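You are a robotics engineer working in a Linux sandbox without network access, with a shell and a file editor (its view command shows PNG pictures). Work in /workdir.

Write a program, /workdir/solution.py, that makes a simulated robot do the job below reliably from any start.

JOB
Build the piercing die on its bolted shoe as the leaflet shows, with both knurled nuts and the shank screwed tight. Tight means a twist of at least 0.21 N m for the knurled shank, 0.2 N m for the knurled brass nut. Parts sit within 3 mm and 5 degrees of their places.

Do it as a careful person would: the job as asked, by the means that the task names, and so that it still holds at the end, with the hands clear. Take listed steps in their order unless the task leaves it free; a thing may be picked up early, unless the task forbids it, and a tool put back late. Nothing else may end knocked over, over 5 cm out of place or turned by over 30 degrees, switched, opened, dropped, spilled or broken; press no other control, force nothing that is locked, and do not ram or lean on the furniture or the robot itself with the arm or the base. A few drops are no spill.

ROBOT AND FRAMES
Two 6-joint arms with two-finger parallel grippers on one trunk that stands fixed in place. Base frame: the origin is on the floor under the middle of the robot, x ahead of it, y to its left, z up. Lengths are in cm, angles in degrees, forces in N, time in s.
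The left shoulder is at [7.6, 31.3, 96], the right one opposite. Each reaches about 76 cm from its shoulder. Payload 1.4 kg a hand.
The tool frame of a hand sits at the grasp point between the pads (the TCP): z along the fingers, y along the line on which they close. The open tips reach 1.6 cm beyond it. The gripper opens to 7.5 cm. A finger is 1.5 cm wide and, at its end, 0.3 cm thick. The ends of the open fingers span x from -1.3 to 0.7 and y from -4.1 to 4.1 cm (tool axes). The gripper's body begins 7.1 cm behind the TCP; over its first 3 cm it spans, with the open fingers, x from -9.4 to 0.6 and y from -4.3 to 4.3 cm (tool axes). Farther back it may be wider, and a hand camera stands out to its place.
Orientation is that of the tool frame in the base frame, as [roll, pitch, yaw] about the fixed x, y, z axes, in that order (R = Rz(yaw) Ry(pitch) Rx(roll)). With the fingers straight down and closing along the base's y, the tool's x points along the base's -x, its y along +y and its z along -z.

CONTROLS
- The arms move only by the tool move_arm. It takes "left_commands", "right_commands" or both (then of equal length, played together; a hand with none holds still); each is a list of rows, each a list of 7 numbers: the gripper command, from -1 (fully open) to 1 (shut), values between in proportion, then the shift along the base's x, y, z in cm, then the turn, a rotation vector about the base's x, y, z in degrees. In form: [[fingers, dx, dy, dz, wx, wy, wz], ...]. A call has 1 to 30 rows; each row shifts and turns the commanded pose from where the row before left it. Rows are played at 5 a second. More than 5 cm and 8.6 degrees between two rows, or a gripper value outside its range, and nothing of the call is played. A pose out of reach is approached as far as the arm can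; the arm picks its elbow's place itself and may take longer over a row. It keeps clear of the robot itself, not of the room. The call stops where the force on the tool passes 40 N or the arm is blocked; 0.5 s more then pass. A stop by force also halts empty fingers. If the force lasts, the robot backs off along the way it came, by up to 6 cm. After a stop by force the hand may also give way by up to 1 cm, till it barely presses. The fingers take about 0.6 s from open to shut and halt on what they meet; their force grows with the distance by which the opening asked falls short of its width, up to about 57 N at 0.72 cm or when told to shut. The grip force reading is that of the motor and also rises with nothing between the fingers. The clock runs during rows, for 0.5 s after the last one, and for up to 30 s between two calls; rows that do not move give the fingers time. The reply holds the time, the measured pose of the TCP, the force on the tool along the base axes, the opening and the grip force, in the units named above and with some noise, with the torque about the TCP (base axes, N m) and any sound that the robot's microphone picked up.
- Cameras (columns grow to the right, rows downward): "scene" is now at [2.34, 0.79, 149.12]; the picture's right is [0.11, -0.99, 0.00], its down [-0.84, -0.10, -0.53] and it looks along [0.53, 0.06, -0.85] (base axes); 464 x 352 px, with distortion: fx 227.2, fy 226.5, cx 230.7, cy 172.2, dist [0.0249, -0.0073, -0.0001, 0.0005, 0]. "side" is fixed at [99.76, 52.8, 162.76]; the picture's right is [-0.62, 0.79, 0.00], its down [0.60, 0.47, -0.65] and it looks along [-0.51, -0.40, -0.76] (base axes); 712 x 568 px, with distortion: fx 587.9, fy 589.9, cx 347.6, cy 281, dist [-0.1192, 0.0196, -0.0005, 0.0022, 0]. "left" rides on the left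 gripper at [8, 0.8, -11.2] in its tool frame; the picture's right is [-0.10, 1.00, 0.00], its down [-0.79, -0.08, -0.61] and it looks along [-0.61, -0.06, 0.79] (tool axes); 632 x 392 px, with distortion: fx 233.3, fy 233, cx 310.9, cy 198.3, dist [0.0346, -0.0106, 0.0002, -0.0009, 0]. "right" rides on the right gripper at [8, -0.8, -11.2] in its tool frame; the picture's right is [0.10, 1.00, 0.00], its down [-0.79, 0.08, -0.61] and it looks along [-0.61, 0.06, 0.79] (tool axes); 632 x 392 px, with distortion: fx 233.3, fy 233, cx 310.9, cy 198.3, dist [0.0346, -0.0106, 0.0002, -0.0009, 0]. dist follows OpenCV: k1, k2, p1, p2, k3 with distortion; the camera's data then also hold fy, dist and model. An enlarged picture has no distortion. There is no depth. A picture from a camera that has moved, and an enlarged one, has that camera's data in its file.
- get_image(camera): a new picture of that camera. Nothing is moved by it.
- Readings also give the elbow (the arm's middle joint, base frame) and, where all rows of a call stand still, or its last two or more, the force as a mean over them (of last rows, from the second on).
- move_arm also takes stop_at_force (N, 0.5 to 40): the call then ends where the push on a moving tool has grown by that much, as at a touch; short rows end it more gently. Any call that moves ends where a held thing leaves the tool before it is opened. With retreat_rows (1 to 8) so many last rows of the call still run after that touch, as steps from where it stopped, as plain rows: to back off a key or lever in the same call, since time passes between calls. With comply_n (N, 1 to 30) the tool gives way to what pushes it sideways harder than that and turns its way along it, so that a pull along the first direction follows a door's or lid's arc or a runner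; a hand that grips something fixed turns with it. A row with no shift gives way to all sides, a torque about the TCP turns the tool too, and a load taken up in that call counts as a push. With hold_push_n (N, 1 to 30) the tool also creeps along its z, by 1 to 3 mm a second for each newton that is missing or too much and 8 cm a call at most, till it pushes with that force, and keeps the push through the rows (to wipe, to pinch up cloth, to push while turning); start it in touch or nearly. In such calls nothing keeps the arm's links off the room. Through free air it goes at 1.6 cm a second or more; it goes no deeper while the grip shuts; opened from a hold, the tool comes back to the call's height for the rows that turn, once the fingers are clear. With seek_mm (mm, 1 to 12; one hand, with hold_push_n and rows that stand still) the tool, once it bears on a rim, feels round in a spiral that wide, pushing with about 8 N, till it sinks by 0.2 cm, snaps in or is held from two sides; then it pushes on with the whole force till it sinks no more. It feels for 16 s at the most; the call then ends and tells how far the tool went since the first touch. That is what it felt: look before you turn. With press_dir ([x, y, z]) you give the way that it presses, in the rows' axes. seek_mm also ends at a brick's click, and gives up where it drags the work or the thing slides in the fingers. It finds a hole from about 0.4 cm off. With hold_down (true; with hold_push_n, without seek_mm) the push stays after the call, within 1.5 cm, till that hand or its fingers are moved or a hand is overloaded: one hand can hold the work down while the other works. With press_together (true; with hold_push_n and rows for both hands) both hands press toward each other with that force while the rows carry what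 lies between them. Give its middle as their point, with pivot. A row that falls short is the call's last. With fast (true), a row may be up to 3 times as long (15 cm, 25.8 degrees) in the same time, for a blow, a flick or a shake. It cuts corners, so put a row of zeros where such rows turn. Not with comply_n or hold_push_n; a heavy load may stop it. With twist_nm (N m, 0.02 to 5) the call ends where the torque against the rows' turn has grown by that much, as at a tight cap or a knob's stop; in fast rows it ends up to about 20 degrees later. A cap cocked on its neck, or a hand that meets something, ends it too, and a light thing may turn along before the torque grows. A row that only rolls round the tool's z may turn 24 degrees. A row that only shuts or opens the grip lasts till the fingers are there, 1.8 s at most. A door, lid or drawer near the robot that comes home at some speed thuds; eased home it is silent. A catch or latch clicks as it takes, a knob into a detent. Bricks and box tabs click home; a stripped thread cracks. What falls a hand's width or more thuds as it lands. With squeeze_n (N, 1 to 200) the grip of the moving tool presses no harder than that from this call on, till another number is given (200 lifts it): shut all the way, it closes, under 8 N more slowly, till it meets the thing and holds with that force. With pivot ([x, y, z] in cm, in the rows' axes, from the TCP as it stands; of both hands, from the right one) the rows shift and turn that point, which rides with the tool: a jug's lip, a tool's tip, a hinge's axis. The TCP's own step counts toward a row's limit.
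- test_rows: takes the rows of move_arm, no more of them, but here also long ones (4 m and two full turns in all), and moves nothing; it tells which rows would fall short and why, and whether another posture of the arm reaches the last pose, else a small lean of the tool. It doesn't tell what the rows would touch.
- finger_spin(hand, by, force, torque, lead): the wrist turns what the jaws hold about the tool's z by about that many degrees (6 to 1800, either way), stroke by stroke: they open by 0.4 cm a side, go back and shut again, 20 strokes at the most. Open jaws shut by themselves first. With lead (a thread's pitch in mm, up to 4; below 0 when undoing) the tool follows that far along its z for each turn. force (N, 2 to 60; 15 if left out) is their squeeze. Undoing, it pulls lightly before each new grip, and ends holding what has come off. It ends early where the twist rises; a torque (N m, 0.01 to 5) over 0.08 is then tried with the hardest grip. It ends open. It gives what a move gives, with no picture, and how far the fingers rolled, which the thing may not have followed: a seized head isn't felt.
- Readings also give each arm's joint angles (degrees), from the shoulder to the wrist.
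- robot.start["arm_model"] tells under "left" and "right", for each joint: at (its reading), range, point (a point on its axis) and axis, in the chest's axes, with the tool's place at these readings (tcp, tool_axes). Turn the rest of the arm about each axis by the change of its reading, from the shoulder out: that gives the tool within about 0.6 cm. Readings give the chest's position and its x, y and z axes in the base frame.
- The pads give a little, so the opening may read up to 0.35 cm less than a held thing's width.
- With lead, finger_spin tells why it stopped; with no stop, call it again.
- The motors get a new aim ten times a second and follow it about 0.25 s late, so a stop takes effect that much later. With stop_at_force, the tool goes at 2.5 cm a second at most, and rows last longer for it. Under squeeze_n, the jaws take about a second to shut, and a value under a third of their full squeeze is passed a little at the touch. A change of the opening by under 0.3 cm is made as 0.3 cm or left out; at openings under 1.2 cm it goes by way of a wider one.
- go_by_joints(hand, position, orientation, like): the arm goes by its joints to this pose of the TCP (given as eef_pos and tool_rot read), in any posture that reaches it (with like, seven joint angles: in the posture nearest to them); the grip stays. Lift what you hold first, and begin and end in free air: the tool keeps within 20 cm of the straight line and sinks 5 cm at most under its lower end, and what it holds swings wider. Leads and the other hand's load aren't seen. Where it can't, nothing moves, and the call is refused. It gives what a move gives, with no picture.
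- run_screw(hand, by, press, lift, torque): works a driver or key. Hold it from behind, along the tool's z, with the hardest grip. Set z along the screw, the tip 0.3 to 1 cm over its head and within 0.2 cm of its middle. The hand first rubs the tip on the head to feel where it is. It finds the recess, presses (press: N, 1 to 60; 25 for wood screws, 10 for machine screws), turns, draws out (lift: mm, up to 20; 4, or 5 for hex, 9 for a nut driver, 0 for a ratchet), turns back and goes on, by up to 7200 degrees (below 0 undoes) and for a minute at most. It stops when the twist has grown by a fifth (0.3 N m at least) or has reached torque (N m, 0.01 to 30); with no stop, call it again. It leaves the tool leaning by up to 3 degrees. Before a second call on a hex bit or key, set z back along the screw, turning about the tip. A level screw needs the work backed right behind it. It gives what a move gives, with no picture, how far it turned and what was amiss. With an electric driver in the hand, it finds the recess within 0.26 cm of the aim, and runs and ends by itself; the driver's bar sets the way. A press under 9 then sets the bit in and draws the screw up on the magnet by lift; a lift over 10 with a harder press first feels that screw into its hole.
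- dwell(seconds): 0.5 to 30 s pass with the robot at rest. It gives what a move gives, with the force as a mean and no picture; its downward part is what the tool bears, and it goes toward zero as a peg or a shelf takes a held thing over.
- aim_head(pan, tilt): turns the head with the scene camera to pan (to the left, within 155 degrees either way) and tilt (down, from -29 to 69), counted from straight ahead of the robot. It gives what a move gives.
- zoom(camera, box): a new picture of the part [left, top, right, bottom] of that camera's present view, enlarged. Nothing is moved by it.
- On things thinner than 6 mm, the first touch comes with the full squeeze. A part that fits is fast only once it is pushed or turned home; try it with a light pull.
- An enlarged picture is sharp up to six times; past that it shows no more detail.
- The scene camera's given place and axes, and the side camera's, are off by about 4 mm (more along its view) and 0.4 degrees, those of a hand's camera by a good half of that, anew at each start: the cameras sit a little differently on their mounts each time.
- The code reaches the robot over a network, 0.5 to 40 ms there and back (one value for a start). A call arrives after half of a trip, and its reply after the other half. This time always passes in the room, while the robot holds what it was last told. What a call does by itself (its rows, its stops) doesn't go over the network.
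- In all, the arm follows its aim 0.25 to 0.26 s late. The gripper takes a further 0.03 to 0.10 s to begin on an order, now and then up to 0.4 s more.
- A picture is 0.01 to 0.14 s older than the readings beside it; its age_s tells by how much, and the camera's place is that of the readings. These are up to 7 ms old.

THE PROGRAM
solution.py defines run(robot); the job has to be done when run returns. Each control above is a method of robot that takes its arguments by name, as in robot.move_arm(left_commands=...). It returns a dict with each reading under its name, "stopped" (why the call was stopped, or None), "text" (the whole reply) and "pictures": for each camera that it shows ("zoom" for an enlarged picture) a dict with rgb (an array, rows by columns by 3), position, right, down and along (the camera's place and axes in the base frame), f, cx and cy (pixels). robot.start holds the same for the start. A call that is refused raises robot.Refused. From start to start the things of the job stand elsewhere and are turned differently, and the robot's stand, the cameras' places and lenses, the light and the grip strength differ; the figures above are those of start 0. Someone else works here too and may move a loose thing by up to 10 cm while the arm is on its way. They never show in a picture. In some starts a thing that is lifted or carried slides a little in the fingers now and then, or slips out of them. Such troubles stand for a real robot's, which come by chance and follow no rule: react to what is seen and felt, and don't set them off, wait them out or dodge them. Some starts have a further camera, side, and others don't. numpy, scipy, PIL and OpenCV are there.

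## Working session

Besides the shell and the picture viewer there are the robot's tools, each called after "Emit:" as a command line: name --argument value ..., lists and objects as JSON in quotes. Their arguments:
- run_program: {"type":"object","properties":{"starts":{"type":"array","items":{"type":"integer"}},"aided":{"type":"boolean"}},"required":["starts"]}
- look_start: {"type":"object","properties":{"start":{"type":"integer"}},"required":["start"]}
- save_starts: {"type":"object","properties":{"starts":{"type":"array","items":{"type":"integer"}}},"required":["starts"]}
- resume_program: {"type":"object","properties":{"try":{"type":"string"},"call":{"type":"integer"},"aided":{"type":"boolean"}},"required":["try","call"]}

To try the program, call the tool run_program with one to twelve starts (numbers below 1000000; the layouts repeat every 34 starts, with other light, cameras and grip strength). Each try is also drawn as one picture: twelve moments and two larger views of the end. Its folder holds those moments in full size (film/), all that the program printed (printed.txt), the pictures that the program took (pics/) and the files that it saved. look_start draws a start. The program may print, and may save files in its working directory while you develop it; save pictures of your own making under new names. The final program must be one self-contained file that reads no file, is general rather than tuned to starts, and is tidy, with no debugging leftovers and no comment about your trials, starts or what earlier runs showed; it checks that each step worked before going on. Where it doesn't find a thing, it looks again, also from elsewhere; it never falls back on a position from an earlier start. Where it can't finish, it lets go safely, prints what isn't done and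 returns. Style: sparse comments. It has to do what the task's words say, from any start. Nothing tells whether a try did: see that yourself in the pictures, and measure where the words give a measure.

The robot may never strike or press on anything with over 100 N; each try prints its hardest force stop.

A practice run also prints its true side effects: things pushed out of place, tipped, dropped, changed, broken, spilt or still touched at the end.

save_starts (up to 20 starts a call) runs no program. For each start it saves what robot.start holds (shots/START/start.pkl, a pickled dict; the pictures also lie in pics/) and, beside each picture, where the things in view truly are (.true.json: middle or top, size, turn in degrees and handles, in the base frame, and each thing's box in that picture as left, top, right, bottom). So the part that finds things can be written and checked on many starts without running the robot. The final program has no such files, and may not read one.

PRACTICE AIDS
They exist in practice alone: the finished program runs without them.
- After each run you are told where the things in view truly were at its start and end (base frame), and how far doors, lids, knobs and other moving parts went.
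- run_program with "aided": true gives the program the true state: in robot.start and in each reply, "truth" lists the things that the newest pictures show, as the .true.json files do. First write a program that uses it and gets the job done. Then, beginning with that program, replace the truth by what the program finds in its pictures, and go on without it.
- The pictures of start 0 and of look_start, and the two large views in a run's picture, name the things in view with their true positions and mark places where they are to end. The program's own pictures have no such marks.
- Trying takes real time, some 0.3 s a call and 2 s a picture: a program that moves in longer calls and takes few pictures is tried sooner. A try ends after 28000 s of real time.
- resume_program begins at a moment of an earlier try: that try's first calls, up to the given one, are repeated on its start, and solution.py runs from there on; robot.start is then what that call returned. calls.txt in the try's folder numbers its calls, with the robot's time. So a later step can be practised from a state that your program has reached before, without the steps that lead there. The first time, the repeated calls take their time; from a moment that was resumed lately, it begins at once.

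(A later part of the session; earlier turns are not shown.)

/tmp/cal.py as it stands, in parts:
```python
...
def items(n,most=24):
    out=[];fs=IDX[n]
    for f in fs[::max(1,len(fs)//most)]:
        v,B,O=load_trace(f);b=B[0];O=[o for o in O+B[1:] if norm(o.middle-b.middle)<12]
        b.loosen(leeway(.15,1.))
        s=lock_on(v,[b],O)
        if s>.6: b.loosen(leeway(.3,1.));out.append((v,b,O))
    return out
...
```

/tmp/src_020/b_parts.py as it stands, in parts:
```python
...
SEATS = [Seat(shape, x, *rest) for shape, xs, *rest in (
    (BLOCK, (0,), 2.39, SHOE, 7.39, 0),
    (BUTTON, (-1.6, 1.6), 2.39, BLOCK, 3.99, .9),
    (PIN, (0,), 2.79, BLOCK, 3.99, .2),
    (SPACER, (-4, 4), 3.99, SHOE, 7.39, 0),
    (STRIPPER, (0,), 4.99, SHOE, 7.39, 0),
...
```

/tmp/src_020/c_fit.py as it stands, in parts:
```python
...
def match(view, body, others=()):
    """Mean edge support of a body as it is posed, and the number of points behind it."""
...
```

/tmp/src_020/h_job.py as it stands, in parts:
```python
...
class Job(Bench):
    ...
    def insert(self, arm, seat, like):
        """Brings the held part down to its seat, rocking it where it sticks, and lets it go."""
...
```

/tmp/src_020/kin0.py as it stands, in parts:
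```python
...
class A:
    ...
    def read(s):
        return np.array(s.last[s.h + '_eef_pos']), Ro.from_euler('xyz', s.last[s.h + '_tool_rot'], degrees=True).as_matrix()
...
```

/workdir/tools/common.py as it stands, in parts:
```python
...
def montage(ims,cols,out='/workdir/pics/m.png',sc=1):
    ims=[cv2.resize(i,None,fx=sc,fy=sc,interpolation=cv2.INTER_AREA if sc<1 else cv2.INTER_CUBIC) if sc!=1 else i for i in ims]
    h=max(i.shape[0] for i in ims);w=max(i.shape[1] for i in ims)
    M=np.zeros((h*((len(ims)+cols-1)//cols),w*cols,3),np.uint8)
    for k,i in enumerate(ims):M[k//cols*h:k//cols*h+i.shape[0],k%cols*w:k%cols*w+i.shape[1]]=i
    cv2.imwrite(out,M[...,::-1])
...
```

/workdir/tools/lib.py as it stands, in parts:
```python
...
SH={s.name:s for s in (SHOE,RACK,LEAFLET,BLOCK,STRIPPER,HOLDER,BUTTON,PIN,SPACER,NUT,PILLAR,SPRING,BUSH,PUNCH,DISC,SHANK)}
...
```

View /workdir/runs/020_start42/film.png

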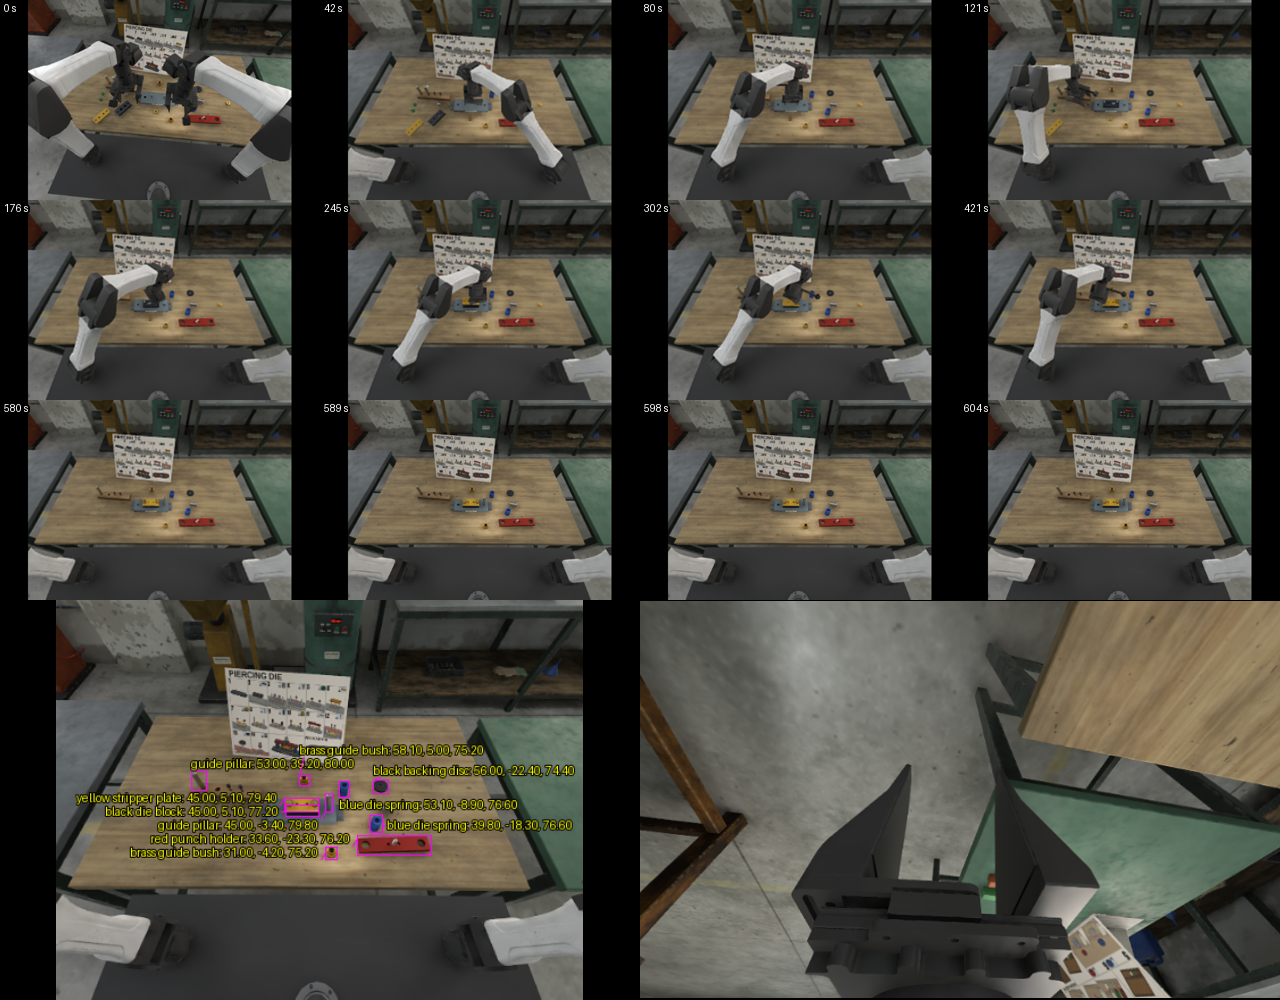

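```bash
cd /workdir && cat > /tmp/ld.py <<'EOF'
exec(open('/workdir/tools/lib.py').read())
np.set_printoptions(precision=2, suppress=True, linewidth=200)
def load_state(path):
    class U(pickle.Unpickler):
        def persistent_load(self, p):
            return {'shape': SH.get, 'seat': lambda k: SEATS[k], 'robot': lambda k: None, 'class': globals().get}[p[0]](p[1])
    return U(open(path,'rb')).load()[0]
EOF
cat > /tmp/a.py <<'EOF'
exec(open('/tmp/ld.py').read())
job=load_state('/workdir/runs/020_start42/state/400.pkl')
for b in job.loose+job.fixtures: print(b.name,b.position,b.axis)
EOF
python3 /tmp/a.py; ls runs/020_start42/tr | grep "035[5-8].*jpg"; cat src/b_parts.py; cat src/d_find.py
```

```text
pillar [53.53 31.97 74.8 ] [ 0.09  1.   -0.  ]
punch [51.25 25.63 74.6 ] [-0. -0.  1.]
punch [51.58 29.62 74.6 ] [-0.   -0.01  1.  ]
holder [ 32.94 -22.83  74.  ] [ 0. -0.  1.]
spring [ 39.03 -17.88  74.  ] [-0.  0.  1.]
spring [52.23 -8.66 74.  ] [-0.  0.  1.]
disc [ 55.05 -21.96  74.  ] [ 0. -0.  1.]
bush [30.49 -3.92 74.  ] [-0. -0.  1.]
bush [57.21  5.1  74.  ] [0. 0. 1.]
shank [ 44.78 -24.54  75.69] [ 0.21  0.97 -0.1 ]
leaflet [67.92 12.21 74.  ] [ 0.37 -0.04  0.93]
rack [51.68 30.52 74.  ] [-0.  0.  1.]
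0355_look.jpg
0357_look.jpg
0358_look.jpg
0358_look_.jpg
0358_look__.jpg
0358_look___.jpg
0358_look____.jpg
0358_look_____.jpg
0358_look______.jpg


# ---------------------------------------------------------------- the kit

def tube(radius, height, bore, bevel=0.0, sink=0.0):
    return Round(bevelled(radius, 0, height, bevel), bevelled(bore, 0, height, -sink))


def bevelled(radius, z0, z1, bevel):
    ends = [(z0, radius - bevel), (z0 + abs(bevel), radius), (z1 - abs(bevel), radius), (z1, radius - bevel)]
    return ends if bevel else ends[1:3]


def pairs(*holes):
    return [(side * x, r) for x, r in holes for side in (1, -1)]


def stud(x, radius, z0, z1):
    top = [(z1 - .11, radius), (z1, radius - .11)]
    return Round([(z0, radius)] + top, x=x, rims=top)


# Where a part is held: its width there, the stretch of its axis with that width, and the height of the finger tips;
# and where it is pressed: the opening of the fingers, and the height of the face that their tips bear on.
Grip = namedtuple('Grip', 'width low high tip straddle face')

SHOE = Shape('shoe', [Slab(22, 8.38, 0, 2.39, pairs((8.5, .815)))]
             + [Slab(2.6, 5.95, 0, .85, x=x) for x in (12.3, -12.3)]
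             + [stud(x, .39, 2.39, 7.39) for x in (4, -4)]
             + [Round([(.85, .72), (1.4, .72)], x=x, y=y, rims=[(1.4, .62)]) for x in (12.35, -12.35) for y in (1.6, -1.6)], 'grey')
RACK_HOLES = [(-8.6, .91), (-3.6, .91), (.9, .5), (4.9, .5), (8.7, .38)]
RACK = Shape('rack', [Slab(21.9, 4.8, 0, 2.83, RACK_HOLES)], 'beech')
LEAFLET = Shape('leaflet', [Slab(42, .5, 0, 31)], 'grey')

BLOCK = Shape('block', [Slab(10.4, 4.6, 0, 1.6, pairs((4, .435), (1.6, .822)) + [(0, .325)])],
              'grey', Grip(4.6, 0, 1.6, .3, 2.6, 1.6), 5.2)
STRIPPER = Shape('stripper', [Slab(10.4, 4.6, 0, .8, pairs((4, .44), (1.6, .48)))], 'gold', Grip(4.6, 0, .8, .15, 2.6, .8), 2)
HOLDER = Shape('holder', [Slab(21.6, 4.6, 0, 1.4, pairs((8.5, 1.24), (1.6, .425))), stud(0, .5, 1.4, 4.4)],
               'red', Grip(1, 1.4, 4.3, 1.8, 2.6, 1.4), 6)
BUTTON = Shape('button', [tube(.8, 1.6, .433, .104)], 'grey', Grip(1.6, .1, 1.5, .85, 0, 1.6))
PIN = Shape('pin', [Round([(0, .22), (.085, .305), (1.2, .305), (1.21, .6), (1.946, .6), (2.1, .446)])],
            'grey', Grip(1.2, 1.2, 1.95, 1.2, 0, 2.1))
SPACER = Shape('spacer', [tube(1.1, 1, .433, .05, .05)], 'green', Grip(2.2, 0, 1, .2, 1.5, 1))
NUT = Shape('nut', [tube(1.192, 1.2, .432, 0, .083)], 'gold', Grip(2.4, 0, 1.2, .3, 1.6, 1.2))
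PILLAR = Shape('pillar', [Round(bevelled(.8, 0, 10.8, .16))], 'grey', Grip(1.6, .15, 10.65, 8.2, 0, 10.8), 1.7)
SPRING = Shape('spring', [tube(1.595, 5.2, .911)], 'blue', Grip(3.2, 0, 5.2, 3, 2.4, 5.2), 1)
BUSH = Shape('bush', [Round(bevelled(1.7, 0, .8, .05) + [(.81, 1.2), (2.257, 1.2), (2.4, 1.057)], bevelled(.836, 0, 2.4, -.05))],
             'gold', Grip(2.4, .8, 2.25, 1.25, 2.8, .8), .7)
PUNCH = Shape('punch', [Round([(0, .4), (4.49, .4), (4.5, .65), (5.24, .65), (5.3, .59)])], 'grey', Grip(1.3, 4.5, 5.25, 4.35, 0, 5.3))
DISC = Shape('disc', [tube(2.6, .8, .55)], 'grey', Grip(5.2, 0, .8, .15, 2.6, .8), 1.3)
SHANK = Shape('shank', [Round([(0, 1.57), (1.19, 1.57), (1.2, 1.25), (4.2, 1.25), (4.4, 1.05)], [(0, .55), (1.6, .55), (1.61, -2)],
                              rims=[(0, 1.57), (0, .55), (1.19, 1.57), (1.2, 1.25), (4.2, 1.25), (4.4, 1.05)])],
              'grey', Grip(2.5, 1.2, 4.2, 2, 0, 4.4), 1.6)

# Colours as (log red/green, log green/blue) against the table's wood, and how far they may stray.
TINTS = dict(red=(.9, -.13, .45), gold=(.15, .85, .55), green=(-.75, .13, .4), blue=(-.5, -.8, .3),
             grey=(-.2, -.36, .26), beech=(.11, .05, .07), wood=(0, 0, .1))

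REVERSIBLE = (BUTTON, SPACER, NUT, PILLAR, SPRING, DISC)
UNSTEADY = (PIN, PILLAR, PUNCH)
THREADED = (NUT, SHANK)
AFLOAT = (PILLAR, BUSH, PUNCH, DISC, SHANK)

# Where each part goes on the shoe: its x and z there, the part that guides it in, the level at which that begins,
# and how far above its seat the fingers have to let it go.
Seat = namedtuple('Seat', 'shape x z guide entry drop')
SEATS = [Seat(shape, x, *rest) for shape, xs, *rest in (
    (BLOCK, (0,), 2.39, SHOE, 7.39, 0),
    (BUTTON, (-1.6, 1.6), 2.39, BLOCK, 3.99, .9),
    (PIN, (0,), 2.79, BLOCK, 3.99, .2),
    (SPACER, (-4, 4), 3.99, SHOE, 7.39, 0),
    (STRIPPER, (0,), 4.99, SHOE, 7.39, 0),
    (NUT, (-4, 4), 5.79, SHOE, 7.39, .8),
    (PILLAR, (-8.5, 8.5), .4, SHOE, 2.39, 0),
    (SPRING, (-8.5, 8.5), 2.39, PILLAR, 11.2, 0),
    (BUSH, (-8.5, 8.5), 7.59, PILLAR, 11.2, 0),
    (HOLDER, (0,), 8.39, BUSH, 9.99, 0),
    (PUNCH, (-1.6, 1.6), 5.29, HOLDER, 9.79, .3),
    (DISC, (0,), 10.59, HOLDER, 12.79, 0),
    (SHANK, (0,), 11.39, HOLDER, 12.79, .95)) for x in xs]
HOLDER_SEAT = next(seat for seat in SEATS if seat.shape is HOLDER)

# The upright faces of the holder: the outward way, the point that counts, and the points at which it may be pushed.
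Face = namedtuple('Face', 'out mark points')
FACES = [Face(side * Y, 8.5 * end * X, np.outer([9.8, 6], end * X) + 2.3 * side * Y) for end in (1, -1) for side in (1, -1)]
FACES += [Face(end * X, 0 * X, 10.8 * end * X[None]) for end in (1, -1)]


# ---------------------------------------------------------------- finding things

CELL, CORNER, CELLS = .2, np.array([-10., -100.]), (550, 1000)
BENCH = np.array([[16, -95.], [78, 95.]])


def cells(P):
    at = ((P[..., :2] - CORNER) / CELL).astype(int)
    return np.clip(at[..., 0], 0, CELLS[0] - 1), np.clip(at[..., 1], 0, CELLS[1] - 1)


def relief(bodies):
    """The height of the table and all that is on it, cell by cell."""
    heights = np.full(CELLS, TABLE, np.float32)
    for body in bodies:
        P = body.points()
        np.maximum.at(heights, cells(P), P[:, 2].astype(np.float32))
    return heights


def disc(radius):
    return cv2.getStructuringElement(cv2.MORPH_ELLIPSE, (2 * round(radius) + 1,) * 2)


class Overview(View):
    """Pictures from one place, joined into one that looks straight down, with maps of its colours."""

    SCALE = 12.0

    def __init__(self, views):
        eye, (low, high) = views[0].eye, BENCH
        f, (cy, cx) = self.SCALE * (eye[2] - TABLE), (high - eye[:2]) * self.SCALE
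        size = tuple(int(s) for s in (high - low)[::-1] * self.SCALE)
        total = np.zeros(size[::-1] + (4,), np.float32)
        for view in views:
            free = np.pad(np.ones(view.size[::-1] - 2, np.uint8), 1)
            weight = np.minimum(cv2.distanceTransform(free, cv2.DIST_L2, 3), 10)[..., None]
            lens = np.array([[view.f, 0, view.centre[0]], [0, view.f, view.centre[1]], [0, 0, 1]])
            H = np.array([[f, 0, cx], [0, f, cy], [0, 0, 1]]) @ np.array([-Y, -X, -Z]) @ view.pose[:3, :3] @ np.linalg.inv(lens)
            total += cv2.warpPerspective(np.dstack([view.rgb * weight, weight]), H, size, flags=cv2.INTER_CUBIC)
        rgb = np.clip(total[..., :3] / np.maximum(total[..., 3:], .1), 0, 255).astype(np.uint8)
        super().__init__(dict(rgb=rgb, f=f, cx=cx, cy=cy, position=eye, right=-Y, down=-X, along=-Z))
        self.seen = total[..., 3] > 1
        self.hues = -np.diff(np.log(cv2.GaussianBlur(rgb, (0, 0), 1) + np.float32(4)), axis=2)
        hues = self.hues[::3, ::3][self.seen[::3, ::3]]
        woody = hues[(hues[:, 1] > .1) & (hues[:, 1] < .6)]
        self.hues -= np.median(woody if len(woody) else hues, 0)
        self.tints = {name: np.clip(2.5 - 2 * np.hypot(self.hues[..., 0] - a, self.hues[..., 1] - b) / stray, 0, 1) * self.seen
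                      for name, (a, b, stray) in TINTS.items()}
        self.strange = np.max([self.tints[name] for name in TINTS if name not in ('wood', 'beech')], 0)

    def table(self):
        """Corners of the table top."""
        wood = cv2.morphologyEx((self.tints['wood'] > .5).astype(np.uint8), cv2.MORPH_OPEN, np.ones((13, 13)))
        rim = max(cv2.findContours(wood, cv2.RETR_EXTERNAL, cv2.CHAIN_APPROX_SIMPLE)[0], key=cv2.contourArea)
        return self.on_level(cv2.convexHull(rim)[:, 0], TABLE)

    def keep_to(self, corners):
        self.corners = corners
        top, over = (self.within(P) for P in (corners, np.vstack([corners, corners + 5 * Z])))
        self.strange *= cv2.erode(top, disc(8))
        for tint in self.tints.values():
            tint *= over

    def within(self, P):
        return cv2.fillConvexPoly(np.zeros(self.seen.shape, np.uint8), cv2.convexHull(self.project(P).astype(np.int32)), 1)

    def leaflet(self):
        """The leaflet's stand, from the lower rim of the largest pale patch at the back."""
        pale = (self.tints['grey'] > .5) & (self.tones[..., 0] > .8 * np.median(self.tones[..., 0][self.tints['wood'] > .5]))
        pale = cv2.morphologyEx(pale.astype(np.uint8), cv2.MORPH_OPEN, np.ones((3, 3)))
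        _, labels, stats, _ = cv2.connectedComponentsWithStats(pale)
        back = [k for k in range(1, len(stats)) if stats[k, 2] > 25 * self.SCALE and stats[k, 1] < 5 * self.SCALE]
        if not back:
            return None
        patch = labels == max(back, key=lambda k: stats[k, 4])
        columns = np.flatnonzero(patch.any(0))
        rim = self.on_level(np.c_[columns, len(patch) - 1 - patch[::-1, columns].argmax(0)], TABLE)
        lines = [(a, unit(b - a)) for a, b in zip(rim[::5], rim[len(rim) // 3::5])]
        on_line = max((rim[norm(np.cross(rim - a, d)) < .25] for a, d in lines), key=len)
        return Body(LEAFLET, flat(*(on_line[0] + on_line[-1]) / 2, heading(on_line[0] - on_line[-1])) @ frame(R=turn(X * 22)))

    def explain(self, body, others=()):
        """Takes a found body's edges and colour out of the search for further things."""
        mask = np.zeros(self.seen.shape, np.uint8)
        uv = np.rint(self.project(apply(body.pose, outline(self, body, others, 1)[0]))).astype(int)
        mask[uv[:, 1], uv[:, 0]] = 1
        self.edges[cv2.dilate(mask, disc(2)) > 0] = 0
        uv = self.project(body.points())
        uv = np.rint(uv[self.inside(uv)]).astype(int)
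        mask[uv[:, 1], uv[:, 0]] = 1
        self.strange[cv2.dilate(mask, disc(7)) > 0] = 0
        if body.shape not in (SHOE, BLOCK):
            self.tints[body.shape.tint][cv2.dilate(mask, disc(2)) > 0] = 0

    def patches(self, tint=None, least=.25):
        """Middles and areas of the patches that no found body explains, largest first."""
        mask = (self.strange * (self.tints[tint] if tint else 1) > .5).astype(np.uint8)
        mask = cv2.morphologyEx(cv2.morphologyEx(mask, cv2.MORPH_OPEN, disc(1)), cv2.MORPH_CLOSE, disc(4))
        _, _, stats, middles = cv2.connectedComponentsWithStats(mask)
        found = zip(middles[1:], stats[1:, 4] / self.SCALE ** 2)
        return sorted((p for p in found if p[1] > least), key=lambda p: -p[1])

    def hints(self, shape, rests, count):
        """Likely places and rests of a shape, by the rims and colour of its top alone, and the middle of each rest's top."""
        coarse = not shape.round
        step = 5 if coarse else 2 if len(rests) > 1 else 1
        field = cv2.GaussianBlur(self.edges, (0, 0), .6 * step + .3).reshape(-1, 2)
        tint = self.tints[shape.tint]
        near = cv2.blur(tint, (int(self.SCALE * (4 if coarse else 1.5)),) * 2)
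        spots = np.argwhere(near[::step, ::step] > (.4 if coarse else .2))[:, ::-1] * step
        best, which, tops = np.zeros(len(spots)), np.zeros(len(spots), int), []
        for k, rest in enumerate(rests):
            body = Body(shape, rest)
            P, D = body.edges(body.middle + 50 * Z, max(.15, shape.radius / 15))
            P, D = apply(rest, P), D @ rest[:3, :3].T
            tops.append(np.array([*body.middle[:2], np.median(P[:, 2])]))
            level = abs(P[:, 2] - tops[k][2]) < .4
            face = body.points(600)
            face = face[face[:, 2] > tops[k][2] - .2][:30]
            scale = -self.f / (self.eye[2] - TABLE - tops[k][2])

            def places(points, spots):
                uv = np.rint((points - tops[k])[:, 1::-1] * scale).astype(int)
                return (spots @ (1, self.size[0]))[:, None] + uv @ (1, self.size[0])

            cover = tint.ravel().take(places(face, spots), mode='clip').mean(1)
            good = np.flatnonzero(cover > (.55 if coarse else .25))
            a, b = D[level, 0], -D[level, 1]
            rims = field.take(places(P[level], spots[good]), 0, mode='clip').reshape(len(good), 2 * len(a))
            score = rims @ np.c_[a * a - b * b, 2 * a * b].ravel().astype(np.float32) / len(a) * np.minimum(cover[good], .8)
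            better = score > best[good]
            best[good[better]], which[good[better]] = score[better], k
        found = []
        while len(found) < count and len(best) and best.max() > .04:
            i = best.argmax()
            found.append((spots[i], which[i]))
            best[norm(spots - spots[i]) < self.SCALE * min(shape.radius * .6, 1.5)] = 0
        return found, tops

    def rate(self, body, others):
        P, D = outline(self, body, others, 2)
        share = len(P) / max(len(outline(self, body, (), 2)[0]), 1)
        uv, n = drawn(self, body, P, D)
        seen = sample(self.seen.astype(np.uint8), uv) > 0
        face = body.points(150)
        face = face[~np.any([o.hides(face, self.eye, 0) for o in others] + [np.zeros(len(face))], 0)]
        if seen.sum() < 12 or len(face) < 10:
            return 0.0
        rims = np.max([support(self.edges, uv + k * n, n) for k in (-.7, 0, .7)], 0)[seen].mean()
        cover = sample(self.tints[body.shape.tint], self.project(face)).mean()
        return rims * min(1, .4 + cover * (3 if body.shape is PILLAR else 1.2)) * min(1, .5 + share * seen.mean())

    def aimed(self, body):
        """Shifts a body by up to 1.5 cm to where its whole outline fits best, and tells how well."""
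        P, D = outline(self, body, (), 3)
        if len(P) < 8:
            return 0.0
        uv, n = drawn(self, body, P, D)
        score, at = peak(slide(self.edges, uv, n, 18, 1.2))
        body.pose = shifted(body.pose, self.on_level(self.project(body.middle) + at - 18, body.middle[2]) - body.middle)
        return score

    def confirms(self, body, others):
        """Whether a body is still in its place, or hidden there."""
        twin = Body(body.shape, body.pose)
        if len(outline(self, twin, others)[0]) < .4 * len(outline(self, twin)[0]):
            return True
        self.aimed(twin)
        refine([self], [twin.loosen(leeway((.3, .3, 0), (0, 0, 3)))], others, (3, 2, 1.5))
        if self.rate(twin, others) < .25:
            return False
        body.pose = twin.pose
        return True

    def search(self, shape, rests, known, count):
        """Fitted and rated bodies of a shape, on the table or on known things."""
        heights, found = relief(known), []
        hints, tops = self.hints(shape, rests, count)
        if shape.round:
            hints += [(uv, 0) for uv, _ in self.patches(shape.tint)[:count] if all(norm(uv - h[0]) > 5 for h in hints)]
        for uv, k in hints:
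            levels = np.arange(TABLE + 14, TABLE + .5, -.05)
            below = heights[cells(self.on_level(uv, levels[:, None] + tops[k][2]))]
            perches = [*below[abs(below - levels) < .04][:1]] if shape.round else []
            for z in [TABLE] + perches:
                tries = range(len(rests)) if shape.round else {k, (k + len(rests) // 2) % len(rests)} if shape is RACK else [k]
                bodies = [Body(shape, shifted(rests[i], self.on_level(uv, z + tops[i][2]) - tops[i])) for i in tries]
                for body in sorted(bodies, key=self.aimed)[-2:] if shape.round or shape is RACK else bodies:
                    near = [o for o in known if norm((o.middle - body.middle)[:2]) < o.shape.radius + shape.radius + 12]
                    refine([self], [body.loosen(leeway((.5, .5, 0), (0, 0, 8)))], near, (4, 3, 2, 1.5) if len(rests) > 1 else (2, 1.5))
                    if inland(self.corners, body.middle) > 0 and not any(clash(body, o) for o in near):
                        found.append((self.rate(body, near), body))
        return found


def inland(corners, p):
    return cv2.pointPolygonTest(corners[:, :2].astype(np.float32), (float(p[0]), float(p[1])), True)


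def clash(a, b):
    if norm(a.middle - b.middle) > a.shape.radius + b.shape.radius:
        return False
    small, large = sorted((a, b), key=lambda body: body.shape.radius)
    P = small.points(300)
    return np.mean(large.distance(P) < -.15) > .04 or (large.shape.round and np.mean(
        norm(np.cross(P - large.position, large.axis)) < large.shape.grip.width / 2) > .5 and abs(a.middle - b.middle)[2] < 1.5)


def rests_of(shape, upset=False):
    """The kinds of pose in which a shape may rest on a level top at the origin: as it is laid out, or also after a fall."""
    if not shape.round:
        return [[flat(0, 0, 0, yaw) for yaw in np.arange(0, 360 if shape is RACK else 180, 40 / shape.radius)]]
    kinds = [[np.eye(4)]]
    if upset and shape not in REVERSIBLE:
        kinds.append([frame(shape.high[2] * Z) @ hinge(1, 180)])
    if shape in (SHANK, PIN) or upset and shape is not DISC:
        yaws = np.arange(0, 180 if shape in REVERSIBLE else 360, min(20, 25 / shape.radius))
        kinds.append([flat(0, 0, 0, yaw) @ shape.lying for yaw in yaws])
    return kinds


def take_overview(robot, pan=0, tilt=57):
    robot.aim_head(pan=pan, tilt=tilt)
    whole = View(robot.get_image(camera='scene')['pictures']['scene'])
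    uv = whole.project(np.stack(np.meshgrid(np.arange(19, 77, 2.), np.arange(-82, 83, 2.), TABLE + 1), -1).reshape(-1, 3))
    uv = uv[whole.inside(uv, -4)]
    (w, h), tiles = whole.size * whole.f / 1100, []
    for top in np.arange(max(uv[:, 1].min() - 6, 0), uv[:, 1].max(), h - 4):
        band = np.clip(uv[abs(uv[:, 1] - top - h / 2) < h / 2 + 6, 0], 0, whole.size[0])
        top = min(top, whole.size[1] - h)
        for left in np.linspace(band.min(), band.max() - w, int((np.ptp(band) - 4) / (w - 4)) + 1):
            box = np.round([left, top, left + w, top + h], 1).tolist()
            tiles.append(View(robot.zoom(camera='scene', box=box)['pictures']['zoom']))
    overview = Overview(tiles)
    overview.keep_to(overview.table())
    return overview


def find_parts(overview, known, wanted, upset=False, ghosts=()):
    """Finds as many as it can of the wanted shapes, the plain ones first so that they explain their edges."""
    known, wanted, found = list(known), list(wanted), []

    def offer(score, body):
        haunted = any(g.shape is body.shape and norm(g.middle - body.middle) < .8 for g in ghosts)
        if score > .3 and body.shape in wanted and not haunted and not any(clash(body, other) for other in known):
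            note('  found %s %.2f' % (body.name, score), body.position, body.axis)  # dev
            wanted.remove(body.shape)
            found.append(body)
            known.append(body)
            overview.explain(body, known)

    def racked(shape):
        for rack in [body for body in known if body.shape is RACK]:
            for x, bore in RACK_HOLES:
                if shape in wanted and 0 < bore - shape.solids[0].outside[1, 1] < .2:
                    body = Body(shape, rack.pose @ frame((x, 0, .6))).loosen(leeway((.1, .1, 0), (2, 2, 0)), Z)
                    refine([overview], [body], known, (4, 3, 2, 1.5))
                    yield overview.rate(body, known) + .05, body

    for body in known:
        overview.explain(body, known)
    for group in ([SHOE], [RACK], [PILLAR, PUNCH], [HOLDER], [STRIPPER], [BLOCK], [DISC, SPRING, SPACER, BUSH, NUT, SHANK], [BUTTON], [PIN]):
        rated = [hit for shape in group if shape in (PILLAR, PUNCH) for hit in racked(shape)]
        rated += [hit for shape in group if shape in wanted and (upset or shape not in (PILLAR, PUNCH)) for rests in rests_of(shape, upset)
                  for hit in overview.search(shape, rests, known, wanted.count(shape) + 4)]
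        for hit in sorted(rated, key=lambda hit: -hit[0]):
            offer(*hit)
    return found
```

```bash
cd /workdir && python3 - <<'EOF'
import glob,re,collections
# groups of looks at the same call with >1 fit
for f in sorted(glob.glob('runs/01[5-9]_start*/log.txt')+glob.glob('runs/020_start*/log.txt')):
    g=collections.OrderedDict()
    for l in open(f):
        m=re.match(r'(\d+) (\d+)   look (\w+) ([\d.]+) body',l)
        if m: g.setdefault((int(m[1]),m[3]),[]).append(float(m[4]))
    for k,v in g.items():
        if len(v)>1 or v[0]<.65: print(f[5:16],k,v)
EOF
SC=1 python3 tools/tr.py 020_start42 358 2>&1 | tail -3; cat tools/tr.py
```

```text
015_start2/ (188, 'spacer') [0.05, 0.07, 0.06, 0.06]
015_start2/ (750, 'shank') [0.65, 0.65, 0.64, 0.21]
015_start2/ (752, 'shank') [0.63, 0.63, 0.63, 0.14]
015_start4/ (828, 'punch') [0.2, 0.2, 0.29, 0.35]
015_start4/ (1042, 'punch') [0.63, 0.64, 0.63, 0.27]
015_start7/ (103, 'pin') [0.36, 0.4, 0.26, 0.41]
015_start7/ (125, 'pin') [0.26, 0.32, 0.27, 0.27]
015_start7/ (161, 'pin') [0.47, 0.35, 0.33, 0.37]
015_start7/ (163, 'pin') [0.62, 0.32, 0.26, 0.3]
016_start14 (146, 'spacer') [0.03, 0.07, 0.07, 0.07, 0.09, 0.08, 0.06]
016_start6/ (1551, 'bush') [0.05, 0.09, 0.1, 0.11, 0.1, 0.11, 0.15]
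016_start6/ (1863, 'shank') [0.61, 0.61, 0.61, 0.32, 0.21, 0.28, 0.19]
016_start8/ (2286, 'pin') [0.0, 0.0, 0.0, 0.0, 0.0, 0.0, 0.0]
016_start8/ (2339, 'pin') [0.3, 0.77, 0.42, 0.28, 0.3, 0.22, 0.25]
016_start9/ (161, 'button') [0.13, 0.31, 0.45, 0.1, 0.09, 0.11, 0.1]
017_start15 (182, 'pin') [0.01, 0.02, 0.01, 0.0, 0.02, 0.01, 0.01]
017_start15 (204, 'pin') [0.24, 0.26, 0.46, 0.24, 0.19, 0.19, 0.2]
017_start15 (206, 'pin') [0.48, 0.34, 0.34, 0.26, 0.2, 0.17, 0.48]
017_start15 (208, 'pin') [0.6, 0.28, 0.24, 0.6, 0.3, 0.2, 0.19]
017_start18 (49, 'button') [0.03, 0.1, 0.09, 0.09, 0.12, 0.15, 0.14]
018_start10 (582, 'shank') [0.55, 0.24, 0.19, 0.23, 0.19, 0.36, 0.35]
018_start10 (584, 'shank') [0.5, 0.21, 0.27, 0.19, 0.21, 0.18, 0.18]
018_start11 (49, 'button') [0.01, 0.05, 0.06, 0.04, 0.04, 0.05, 0.06]
018_start11 (183, 'spacer') [0.61, 0.52, 0.36, 0.27, 0.36, 0.38, 0.33]
018_start11 (185, 'spacer') [0.62, 0.0, 0.01, 0.58, 0.62, 0.57, 0.31]
019_start19 (490, 'holder') [0.21, 0.33, 0.44, 0.43, 0.45, 0.38, 0.2]
019_start19 (492, 'holder') [0.12, 0.26, 0.29, 0.23, 0.26, 0.2, 0.2]
019_start19 (675, 'shank') [0.61, 0.61, 0.61, 0.26, 0.2, 0.26, 0.3]
019_start19 (677, 'shank') [0.64, 0.64, 0.64, 0.23, 0.26, 0.29, 0.21]
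019_start3/ (118, 'pin') [0.56, 0.35, 0.26, 0.3, 0.24, 0.56, 0.17]
020_start42 (357, 'pillar') [0.63]
020_start42 (358, 'pillar') [0.62, 0.61, 0.62, 0.37, 0.71, 0.37, 0.7]
020_start48 (152, 'spacer') [0.36]
020_start48 (153, 'spacer') [0.2, 0.17, 0.17, 0.16, 0.18, 0.17, 0.17]
020_start48 (691, 'shank') [0.64]
020_start48 (695, 'shank') [0.65, 0.64, 0.64, 0.27, 0.17, 0.26, 0.32]
['0358_look.jpg', '0358_look_.jpg', '0358_look__.jpg', '0358_look___.jpg', '0358_look____.jpg', '0358_look_____.jpg', '0358_look______.jpg']
import sys;sys.path.insert(0,'/workdir/tools')
from common import *
run=sys.argv[1];fs=[f for a in sys.argv[2:] for f in sorted(glob.glob('/workdir/runs/%s/tr/%04d_*.jpg'%((a.split(':')[0],int(a.split(':')[1])) if ':' in a else (run,int(a)))))]
print([f.split('/')[-1] for f in fs]);montage([cv2.imread(f)[...,::-1] for f in fs],2,sc=float(os.environ.get('SC',1)))
```

```bash
cd /workdir && python3 - <<'EOF'
import sys;sys.path.insert(0,'/workdir/tools')
from common import *
fs=['runs/020_start42/tr/0358_look.jpg','runs/020_start42/tr/0358_look____.jpg']
montage([cv2.imread(f)[...,::-1] for f in fs],2,sc=1)
EOF
```

```text
(no output)
```

View /workdir/pics/m.png

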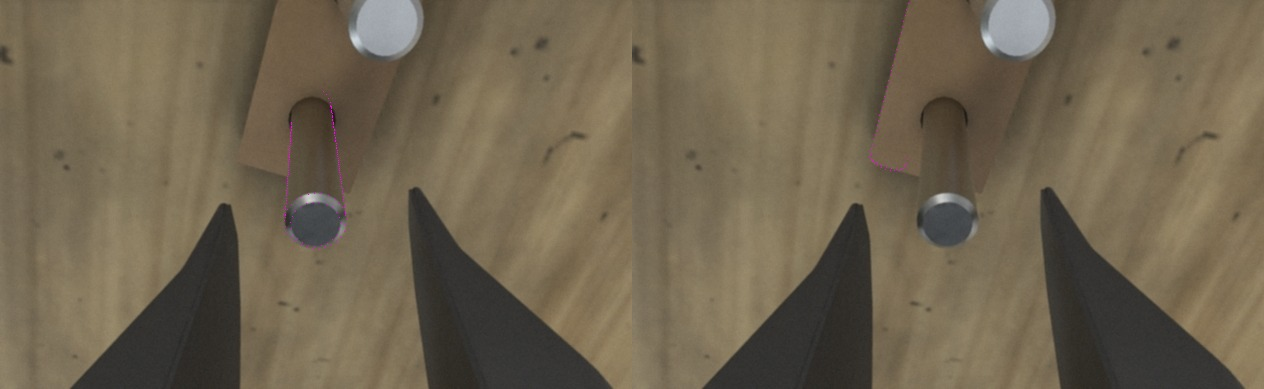

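```bash
cd /workdir && cat tools/ed.py && cat src/c_fit.py
```

```text
def sub(path,*pairs):
    path='/workdir/src/'+path;s=open(path).read()
    for a,b in pairs:
        assert s.count(a)==1,(path,a,s.count(a));s=s.replace(a,b)
    open(path,'w').write(s)
def between(path,a,b,new):
    path='/workdir/src/'+path;s=open(path).read();assert s.count(a)==1,(a,s.count(a));i=s.index(a);j=s.index(b,i+1) if b else len(s)
    open(path,'w').write(s[:i]+new+s[j:])


# ---------------------------------------------------------------- fitting models to pictures

class View:
    """An undistorted picture and the pose of its camera."""

    def __init__(self, pic):
        self.f, self.centre = pic['f'], np.array([pic['cx'], pic['cy']])
        rgb = np.ascontiguousarray(pic['rgb'])
        if pic.get('dist') is not None:
            lens = np.array([[self.f, 0, pic['cx']], [0, pic.get('fy', self.f), pic['cy']], [0, 0, 1]])
            square = np.array([[self.f, 0, pic['cx']], [0, self.f, pic['cy']], [0, 0, 1]])
            rgb = cv2.undistort(rgb, lens, np.array(pic['dist'], float), None, square)
        u, _, v = np.linalg.svd(np.c_[pic['right'], pic['down'], pic['along']])
        self.pose = frame(pic['position'], u @ v)
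        self.rgb = rgb
        self.size = np.array(rgb.shape[1::-1])
        soft = cv2.GaussianBlur(rgb.astype(np.float32), (0, 0), .8)
        self.tones = cv2.transform(soft, np.array([[.33, .34, .33], [.75, -.75, 0], [.4, .4, -.8]]))
        rows = self.tones[::4]
        grain = np.median((norm(np.diff(rows, axis=1)) / (rows[:, 1:, 0] + 25))[rows[:, 1:, 0] > 0])
        self.faint = max(.012, 1.6 * grain)

    @property
    def eye(self):
        return self.pose[:3, 3]

    def project(self, P):
        C = apply(inv(self.pose), P)
        return C[..., :2] / np.maximum(C[..., 2:], 1e-3) * self.f + self.centre

    def ray(self, uv):
        uv = (np.asarray(uv, float) - self.centre) / self.f
        return np.concatenate([uv, np.ones(uv.shape[:-1] + (1,))], -1) @ self.pose[:3, :3].T

    def on_level(self, uv, z):
        d = self.ray(uv)
        return self.eye + d * ((z - self.eye[2]) / np.minimum(d[..., 2:], -1e-3))

    def inside(self, uv, margin=3):
        return np.all((uv > margin) & (uv < self.size - 1 - margin), -1)

    def normals(self, P, D):
        along = unit(self.project(P + .01 * D) - self.project(P))
        return np.c_[-along[:, 1], along[:, 0]]

    @cached_property
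    def edges(self):
        """Edge direction at doubled angle, saturated in contrast."""
        gx, gy = (cv2.Sobel(self.tones, -1, *d) for d in ((1, 0), (0, 1)))
        scale = (8 * (self.tones[..., 0] + 25)) ** 2
        xx, yy, xy = (np.einsum('ijk,ijk->ij', a, b) / scale for a, b in ((gx, gx), (gy, gy), (gx, gy)))
        around = cv2.GaussianBlur(xx + yy, (0, 0), 2.5)
        return np.dstack([xx - yy, 2 * xy]) / (.5 * (xx + yy) + around + np.float32(1.5 * self.faint) ** 2)[..., None]

    def nearest_edges(self, uv, n, reach):
        step = .5 if reach <= 4 else 1.0
        offsets = np.arange(-reach - 2 * step, reach + 2.1 * step, step)
        line = uv[:, None] + offsets[:, None] * n[:, None]
        along = 1.3 * np.c_[-n[:, 1], n[:, 0]][:, None]
        tones = sum(sample(self.tones, line + k * along) for k in (-1, 0, 1)) / 3
        slope = norm(tones[:, 2:] - tones[:, :-2]) / (2 * step)
        a, b, c = slope[:, :-2], slope[:, 1:-1], slope[:, 2:]
        contrast = b / (tones[:, 2:-2, 0] + 25)
        place = offsets[2:-2] + step * .5 * (a - c) / np.minimum(a - 2 * b + c, -1e-6)
        clear = contrast ** 2 / (contrast ** 2 + (2 * self.faint) ** 2)
        merit = ((b >= a) & (b > c) & (contrast > self.faint)) * clear * np.exp(-(place / reach) ** 2 * 1.5)
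        rows, best = np.arange(len(uv)), merit.argmax(1)
        found = merit[rows, best] > 0
        return np.where(found, place[rows, best], 0), found * clear[rows, best]


def sample(image, uv):
    shape = uv.shape[:-1]
    uv = uv.reshape(-1, 2).astype(np.float32)
    rows = np.zeros((len(uv) // 512 + 1, 512, 2), np.float32)
    rows.reshape(-1, 2)[:len(uv)] = uv
    got = cv2.remap(image, rows, None, cv2.INTER_LINEAR, borderMode=cv2.BORDER_REPLICATE)
    return got.reshape(len(rows) * 512, -1)[:len(uv)].reshape(shape + image.shape[2:])


def support(field, uv, n):
    """How well the edges of a picture run along model points with normals n, point by point."""
    both = sample(field, uv)
    return both[..., 0] * (n[:, 0] ** 2 - n[:, 1] ** 2) + both[..., 1] * 2 * n[:, 0] * n[:, 1]


def outline(view, body, others=(), spacing=4.0):
    """Points (body frame) on those edges of a body that a view shows, and the edges' directions."""
    step = spacing * norm(body.middle - view.eye) / view.f
    P, D = body.edges(view.eye, step)
    W = apply(body.pose, P)
    keep = view.inside(view.project(W)) & ((W - view.eye) @ view.pose[:3, 2] > 2)
    P, D, W = P[keep], D[keep], W[keep]
    for other in others:
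        if other is not body and len(P):
            keep = ~other.hides(W, view.eye, .1 if other.name == 'hand' else -.015)
            P, D, W = P[keep], D[keep], W[keep]
    return P, D


def drawn(view, body, P, D, pose=None):
    pose = body.pose if pose is None else pose
    W = apply(pose, P)
    return view.project(W), view.normals(W, D @ pose[:3, :3].T)


def match(view, body, others=()):
    """Mean edge support of a body as it is posed, and the number of points behind it."""
    P, D = outline(view, body, others, 2.5)
    if len(P) < 8:
        return 0.0, len(P)
    uv, n = drawn(view, body, P, D)
    return float(np.max([support(view.edges, uv + k * n, n) for k in (-.7, 0, .7)], 0).mean()), len(P)


def slide(field, uv, n, reach, blur):
    """Edge support for every shift of a drawn outline within reach (pixels)."""
    low = np.floor(uv.min(0)).astype(int) - int(2 * blur)
    size = np.ceil(uv.max(0)).astype(int) - low + 1 + int(2 * blur)
    at = np.rint(uv - low).astype(int)
    stencil = np.zeros((size[1], size[0], 2), np.float32)
    np.add.at(stencil, (at[:, 1], at[:, 0]), np.c_[n[:, 0] ** 2 - n[:, 1] ** 2, 2 * n[:, 0] * n[:, 1]] / len(uv))
    move = np.float32([[1, 0, reach - low[0]], [0, 1, reach - low[1]]])
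    window = cv2.warpAffine(field, move, tuple(int(s) for s in size + 2 * reach), flags=cv2.INTER_NEAREST)
    return cv2.matchTemplate(window, cv2.GaussianBlur(stencil, (0, 0), blur), cv2.TM_CCORR)


def peak(score):
    _, best, _, at = cv2.minMaxLoc(score)
    return best, np.array(at, float)


def likeliest(view, shape, poses, count, reach=2.5):
    """The few of many poses whose outlines fit a view best, each shifted level by up to so many cm to where it does."""
    scale, found = .4, []
    field = cv2.resize(view.edges, None, fx=scale, fy=scale, interpolation=cv2.INTER_AREA)
    for pose in poses:
        body = Body(shape, pose)
        P, D = outline(view, body)
        if len(P) > 15:
            uv, n = drawn(view, body, P, D)
            pixels = int(reach * scale * view.f / norm(body.middle - view.eye))
            score, at = peak(slide(field, (uv + .5) * scale - .5, n, pixels, 1.5))
            found.append((score, shifted(pose, view.on_level(view.project(body.middle) + (at - pixels) / scale, body.middle[2]) - body.middle)))
    return [pose for _, pose in sorted(found, key=lambda hit: -hit[0])[:count]]


def offset(body):
    """Shift of the pivot and turn that have led a loosened body away from where it was expected."""
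    return difference(body.expected, body.pose, body.pivot)


def sensitivity(view, W, n, body, movers):
    """How far points W of a body move in a picture, along n, for each shift and turn of the movers."""
    C = apply(inv(view.pose), W)
    pull = np.c_[n, -(n * C[:, :2]).sum(1) / C[:, 2]] * (view.f / C[:, 2:]) @ view.pose[:3, :3].T
    J = np.zeros((len(W), len(movers), 6))
    for k, mover in enumerate(movers):
        sign = int(mover is body or body in mover.riders) - int(view in mover.riders)
        if sign:
            J[:, k] = sign * np.c_[pull, np.radians(np.cross(W - apply(mover.pose, mover.pivot), pull))]
    return J.reshape(len(W), -1)


def advance(movers, step):
    for mover, d in zip(movers, step.reshape(-1, 6)):
        mover.move_to(nudged(mover.pose, d, apply(mover.pose, mover.pivot)))


def refine(views, bodies, others=(), reaches=(6, 4, 3, 2, 1.5, 1.5), hand=None):
    """Moves the loosened bodies, and the hand that the views ride on, till the bodies' edges lie on those of the views."""
    movers = [b for b in [*bodies, hand] if b is not None and b.give is not None]
    prior = block_diag(*(np.linalg.inv(b.give) for b in movers))
    everything = [*bodies, *(o for o in others if o not in bodies)]
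    for k, reach in enumerate(reaches):
        if k % 3 == 0:
            lines = [(v, b, *outline(v, b, everything)) for v in views for b in bodies]
        rows = [(np.zeros((1, len(prior))), [0.], [0.])]
        for view, body, P, D in lines:
            if len(P) >= 4:
                uv, n = drawn(view, body, P, D)
                miss, weight = view.nearest_edges(uv, n, reach)
                rows.append((sensitivity(view, apply(body.pose, P), n, body, movers), miss, weight / max(1, len(P) / 120)))
        J, miss, weight = (np.concatenate(v) for v in zip(*rows))
        back = -prior @ np.concatenate([offset(b) for b in movers])
        step, noise = np.zeros(len(prior)), max(.5, reach / 3)
        for _ in range(4):
            w = weight / (1 + ((miss - J @ step) / noise) ** 2) / (3 * noise) ** 2
            info = prior + J.T @ (J * w[:, None])
            step = np.linalg.solve(info, back + J.T @ (w * miss))
        advance(movers, step)
    spread = np.linalg.inv(info)
    for k, mover in enumerate(movers):
        mover.spread = spread[6 * k:6 * k + 6, 6 * k:6 * k + 6]


def agreement(view, bodies, others):
    found = [match(view, b, [*bodies, *others]) for b in bodies]
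    return sum(score * count for score, count in found) / max(sum(count for _, count in found), 40)


def lock_on(view, bodies, others=(), hand=None):
    """Searches a view over all the leeway of the bodies and the hand, fits there, and tells how well."""
    movers = [b for b in [*bodies, hand] if b is not None and b.give is not None]
    lines = [(b, *outline(view, b, [*bodies, *others])) for b in bodies]
    lines = [(*drawn(view, b, P, D), np.stack([sensitivity(view, apply(b.pose, P), np.tile(e, (len(P), 1)), b, movers)
                                               for e in np.eye(2)], 1)) for b, P, D in lines if len(P)]
    if sum(len(line[0]) for line in lines) < 15:
        return 0.0
    uv, n, G = (np.concatenate(v) for v in zip(*lines))
    give, mean = block_diag(*(b.give for b in movers)), G.mean(0)
    drift = mean @ give @ mean.T + np.eye(2)
    gain = give @ mean.T @ np.linalg.inv(drift)
    draws = np.random.default_rng(0).multivariate_normal(np.zeros(len(give)), give - gain @ mean @ give, 60, check_valid='ignore')
    draws[0] = 0
    warp = np.sqrt(np.mean(((G @ draws.T) * n[..., None]).sum(1) ** 2))
    scale = float(np.clip(2 / warp, .25, .7))
    field = cv2.resize(view.edges, None, fx=scale, fy=scale, interpolation=cv2.INTER_AREA)
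    reach = int(min(3.5 * np.sqrt(drift.diagonal().max()) + 4, 260) * scale)
    grid = np.stack(np.meshgrid(*[np.arange(-reach, reach + 1) / scale] * 2), -1)
    likely = np.exp(-((grid @ np.linalg.inv(drift)) * grid).sum(-1) / 40).astype(np.float32)
    peaks = []
    for draw in draws[:int(np.clip(8 * (warp * scale) ** 2, 4, 60))]:
        score, at = peak(slide(field, (uv + G @ draw + .5) * scale - .5, n, reach, 1.2) * likely)
        peaks.append((score, draw + gain @ (at - reach) / scale))
    things = movers + [rider for mover in movers for rider in mover.riders]

    def state():
        return [(thing, thing.pose, getattr(thing, 'expected', None)) for thing in things]

    def restore(saved):
        for thing, pose, expected in saved:
            thing.pose, thing.expected = pose, expected

    start, tried = state(), []
    for _, step in sorted(peaks, key=lambda p: -p[0])[:5] + [(0, 0 * draws[0])]:
        restore(start)
        advance(movers, step)
        refine([view], bodies, others, (12, 9, 7, 5, 3, 2) if scale < .4 else (6, 4, 3, 2), hand)
        strain = sum(offset(b) @ np.linalg.solve(b.give, offset(b)) for b in movers if b is hand or len(movers) == 1)
        tried.append((agreement(view, bodies, others) - min(.004 * strain, .1), state()))
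        if tried[-1][0] > .8:
            break
    score, best = max(tried, key=lambda t: t[0])
    restore(best)
    return score
```

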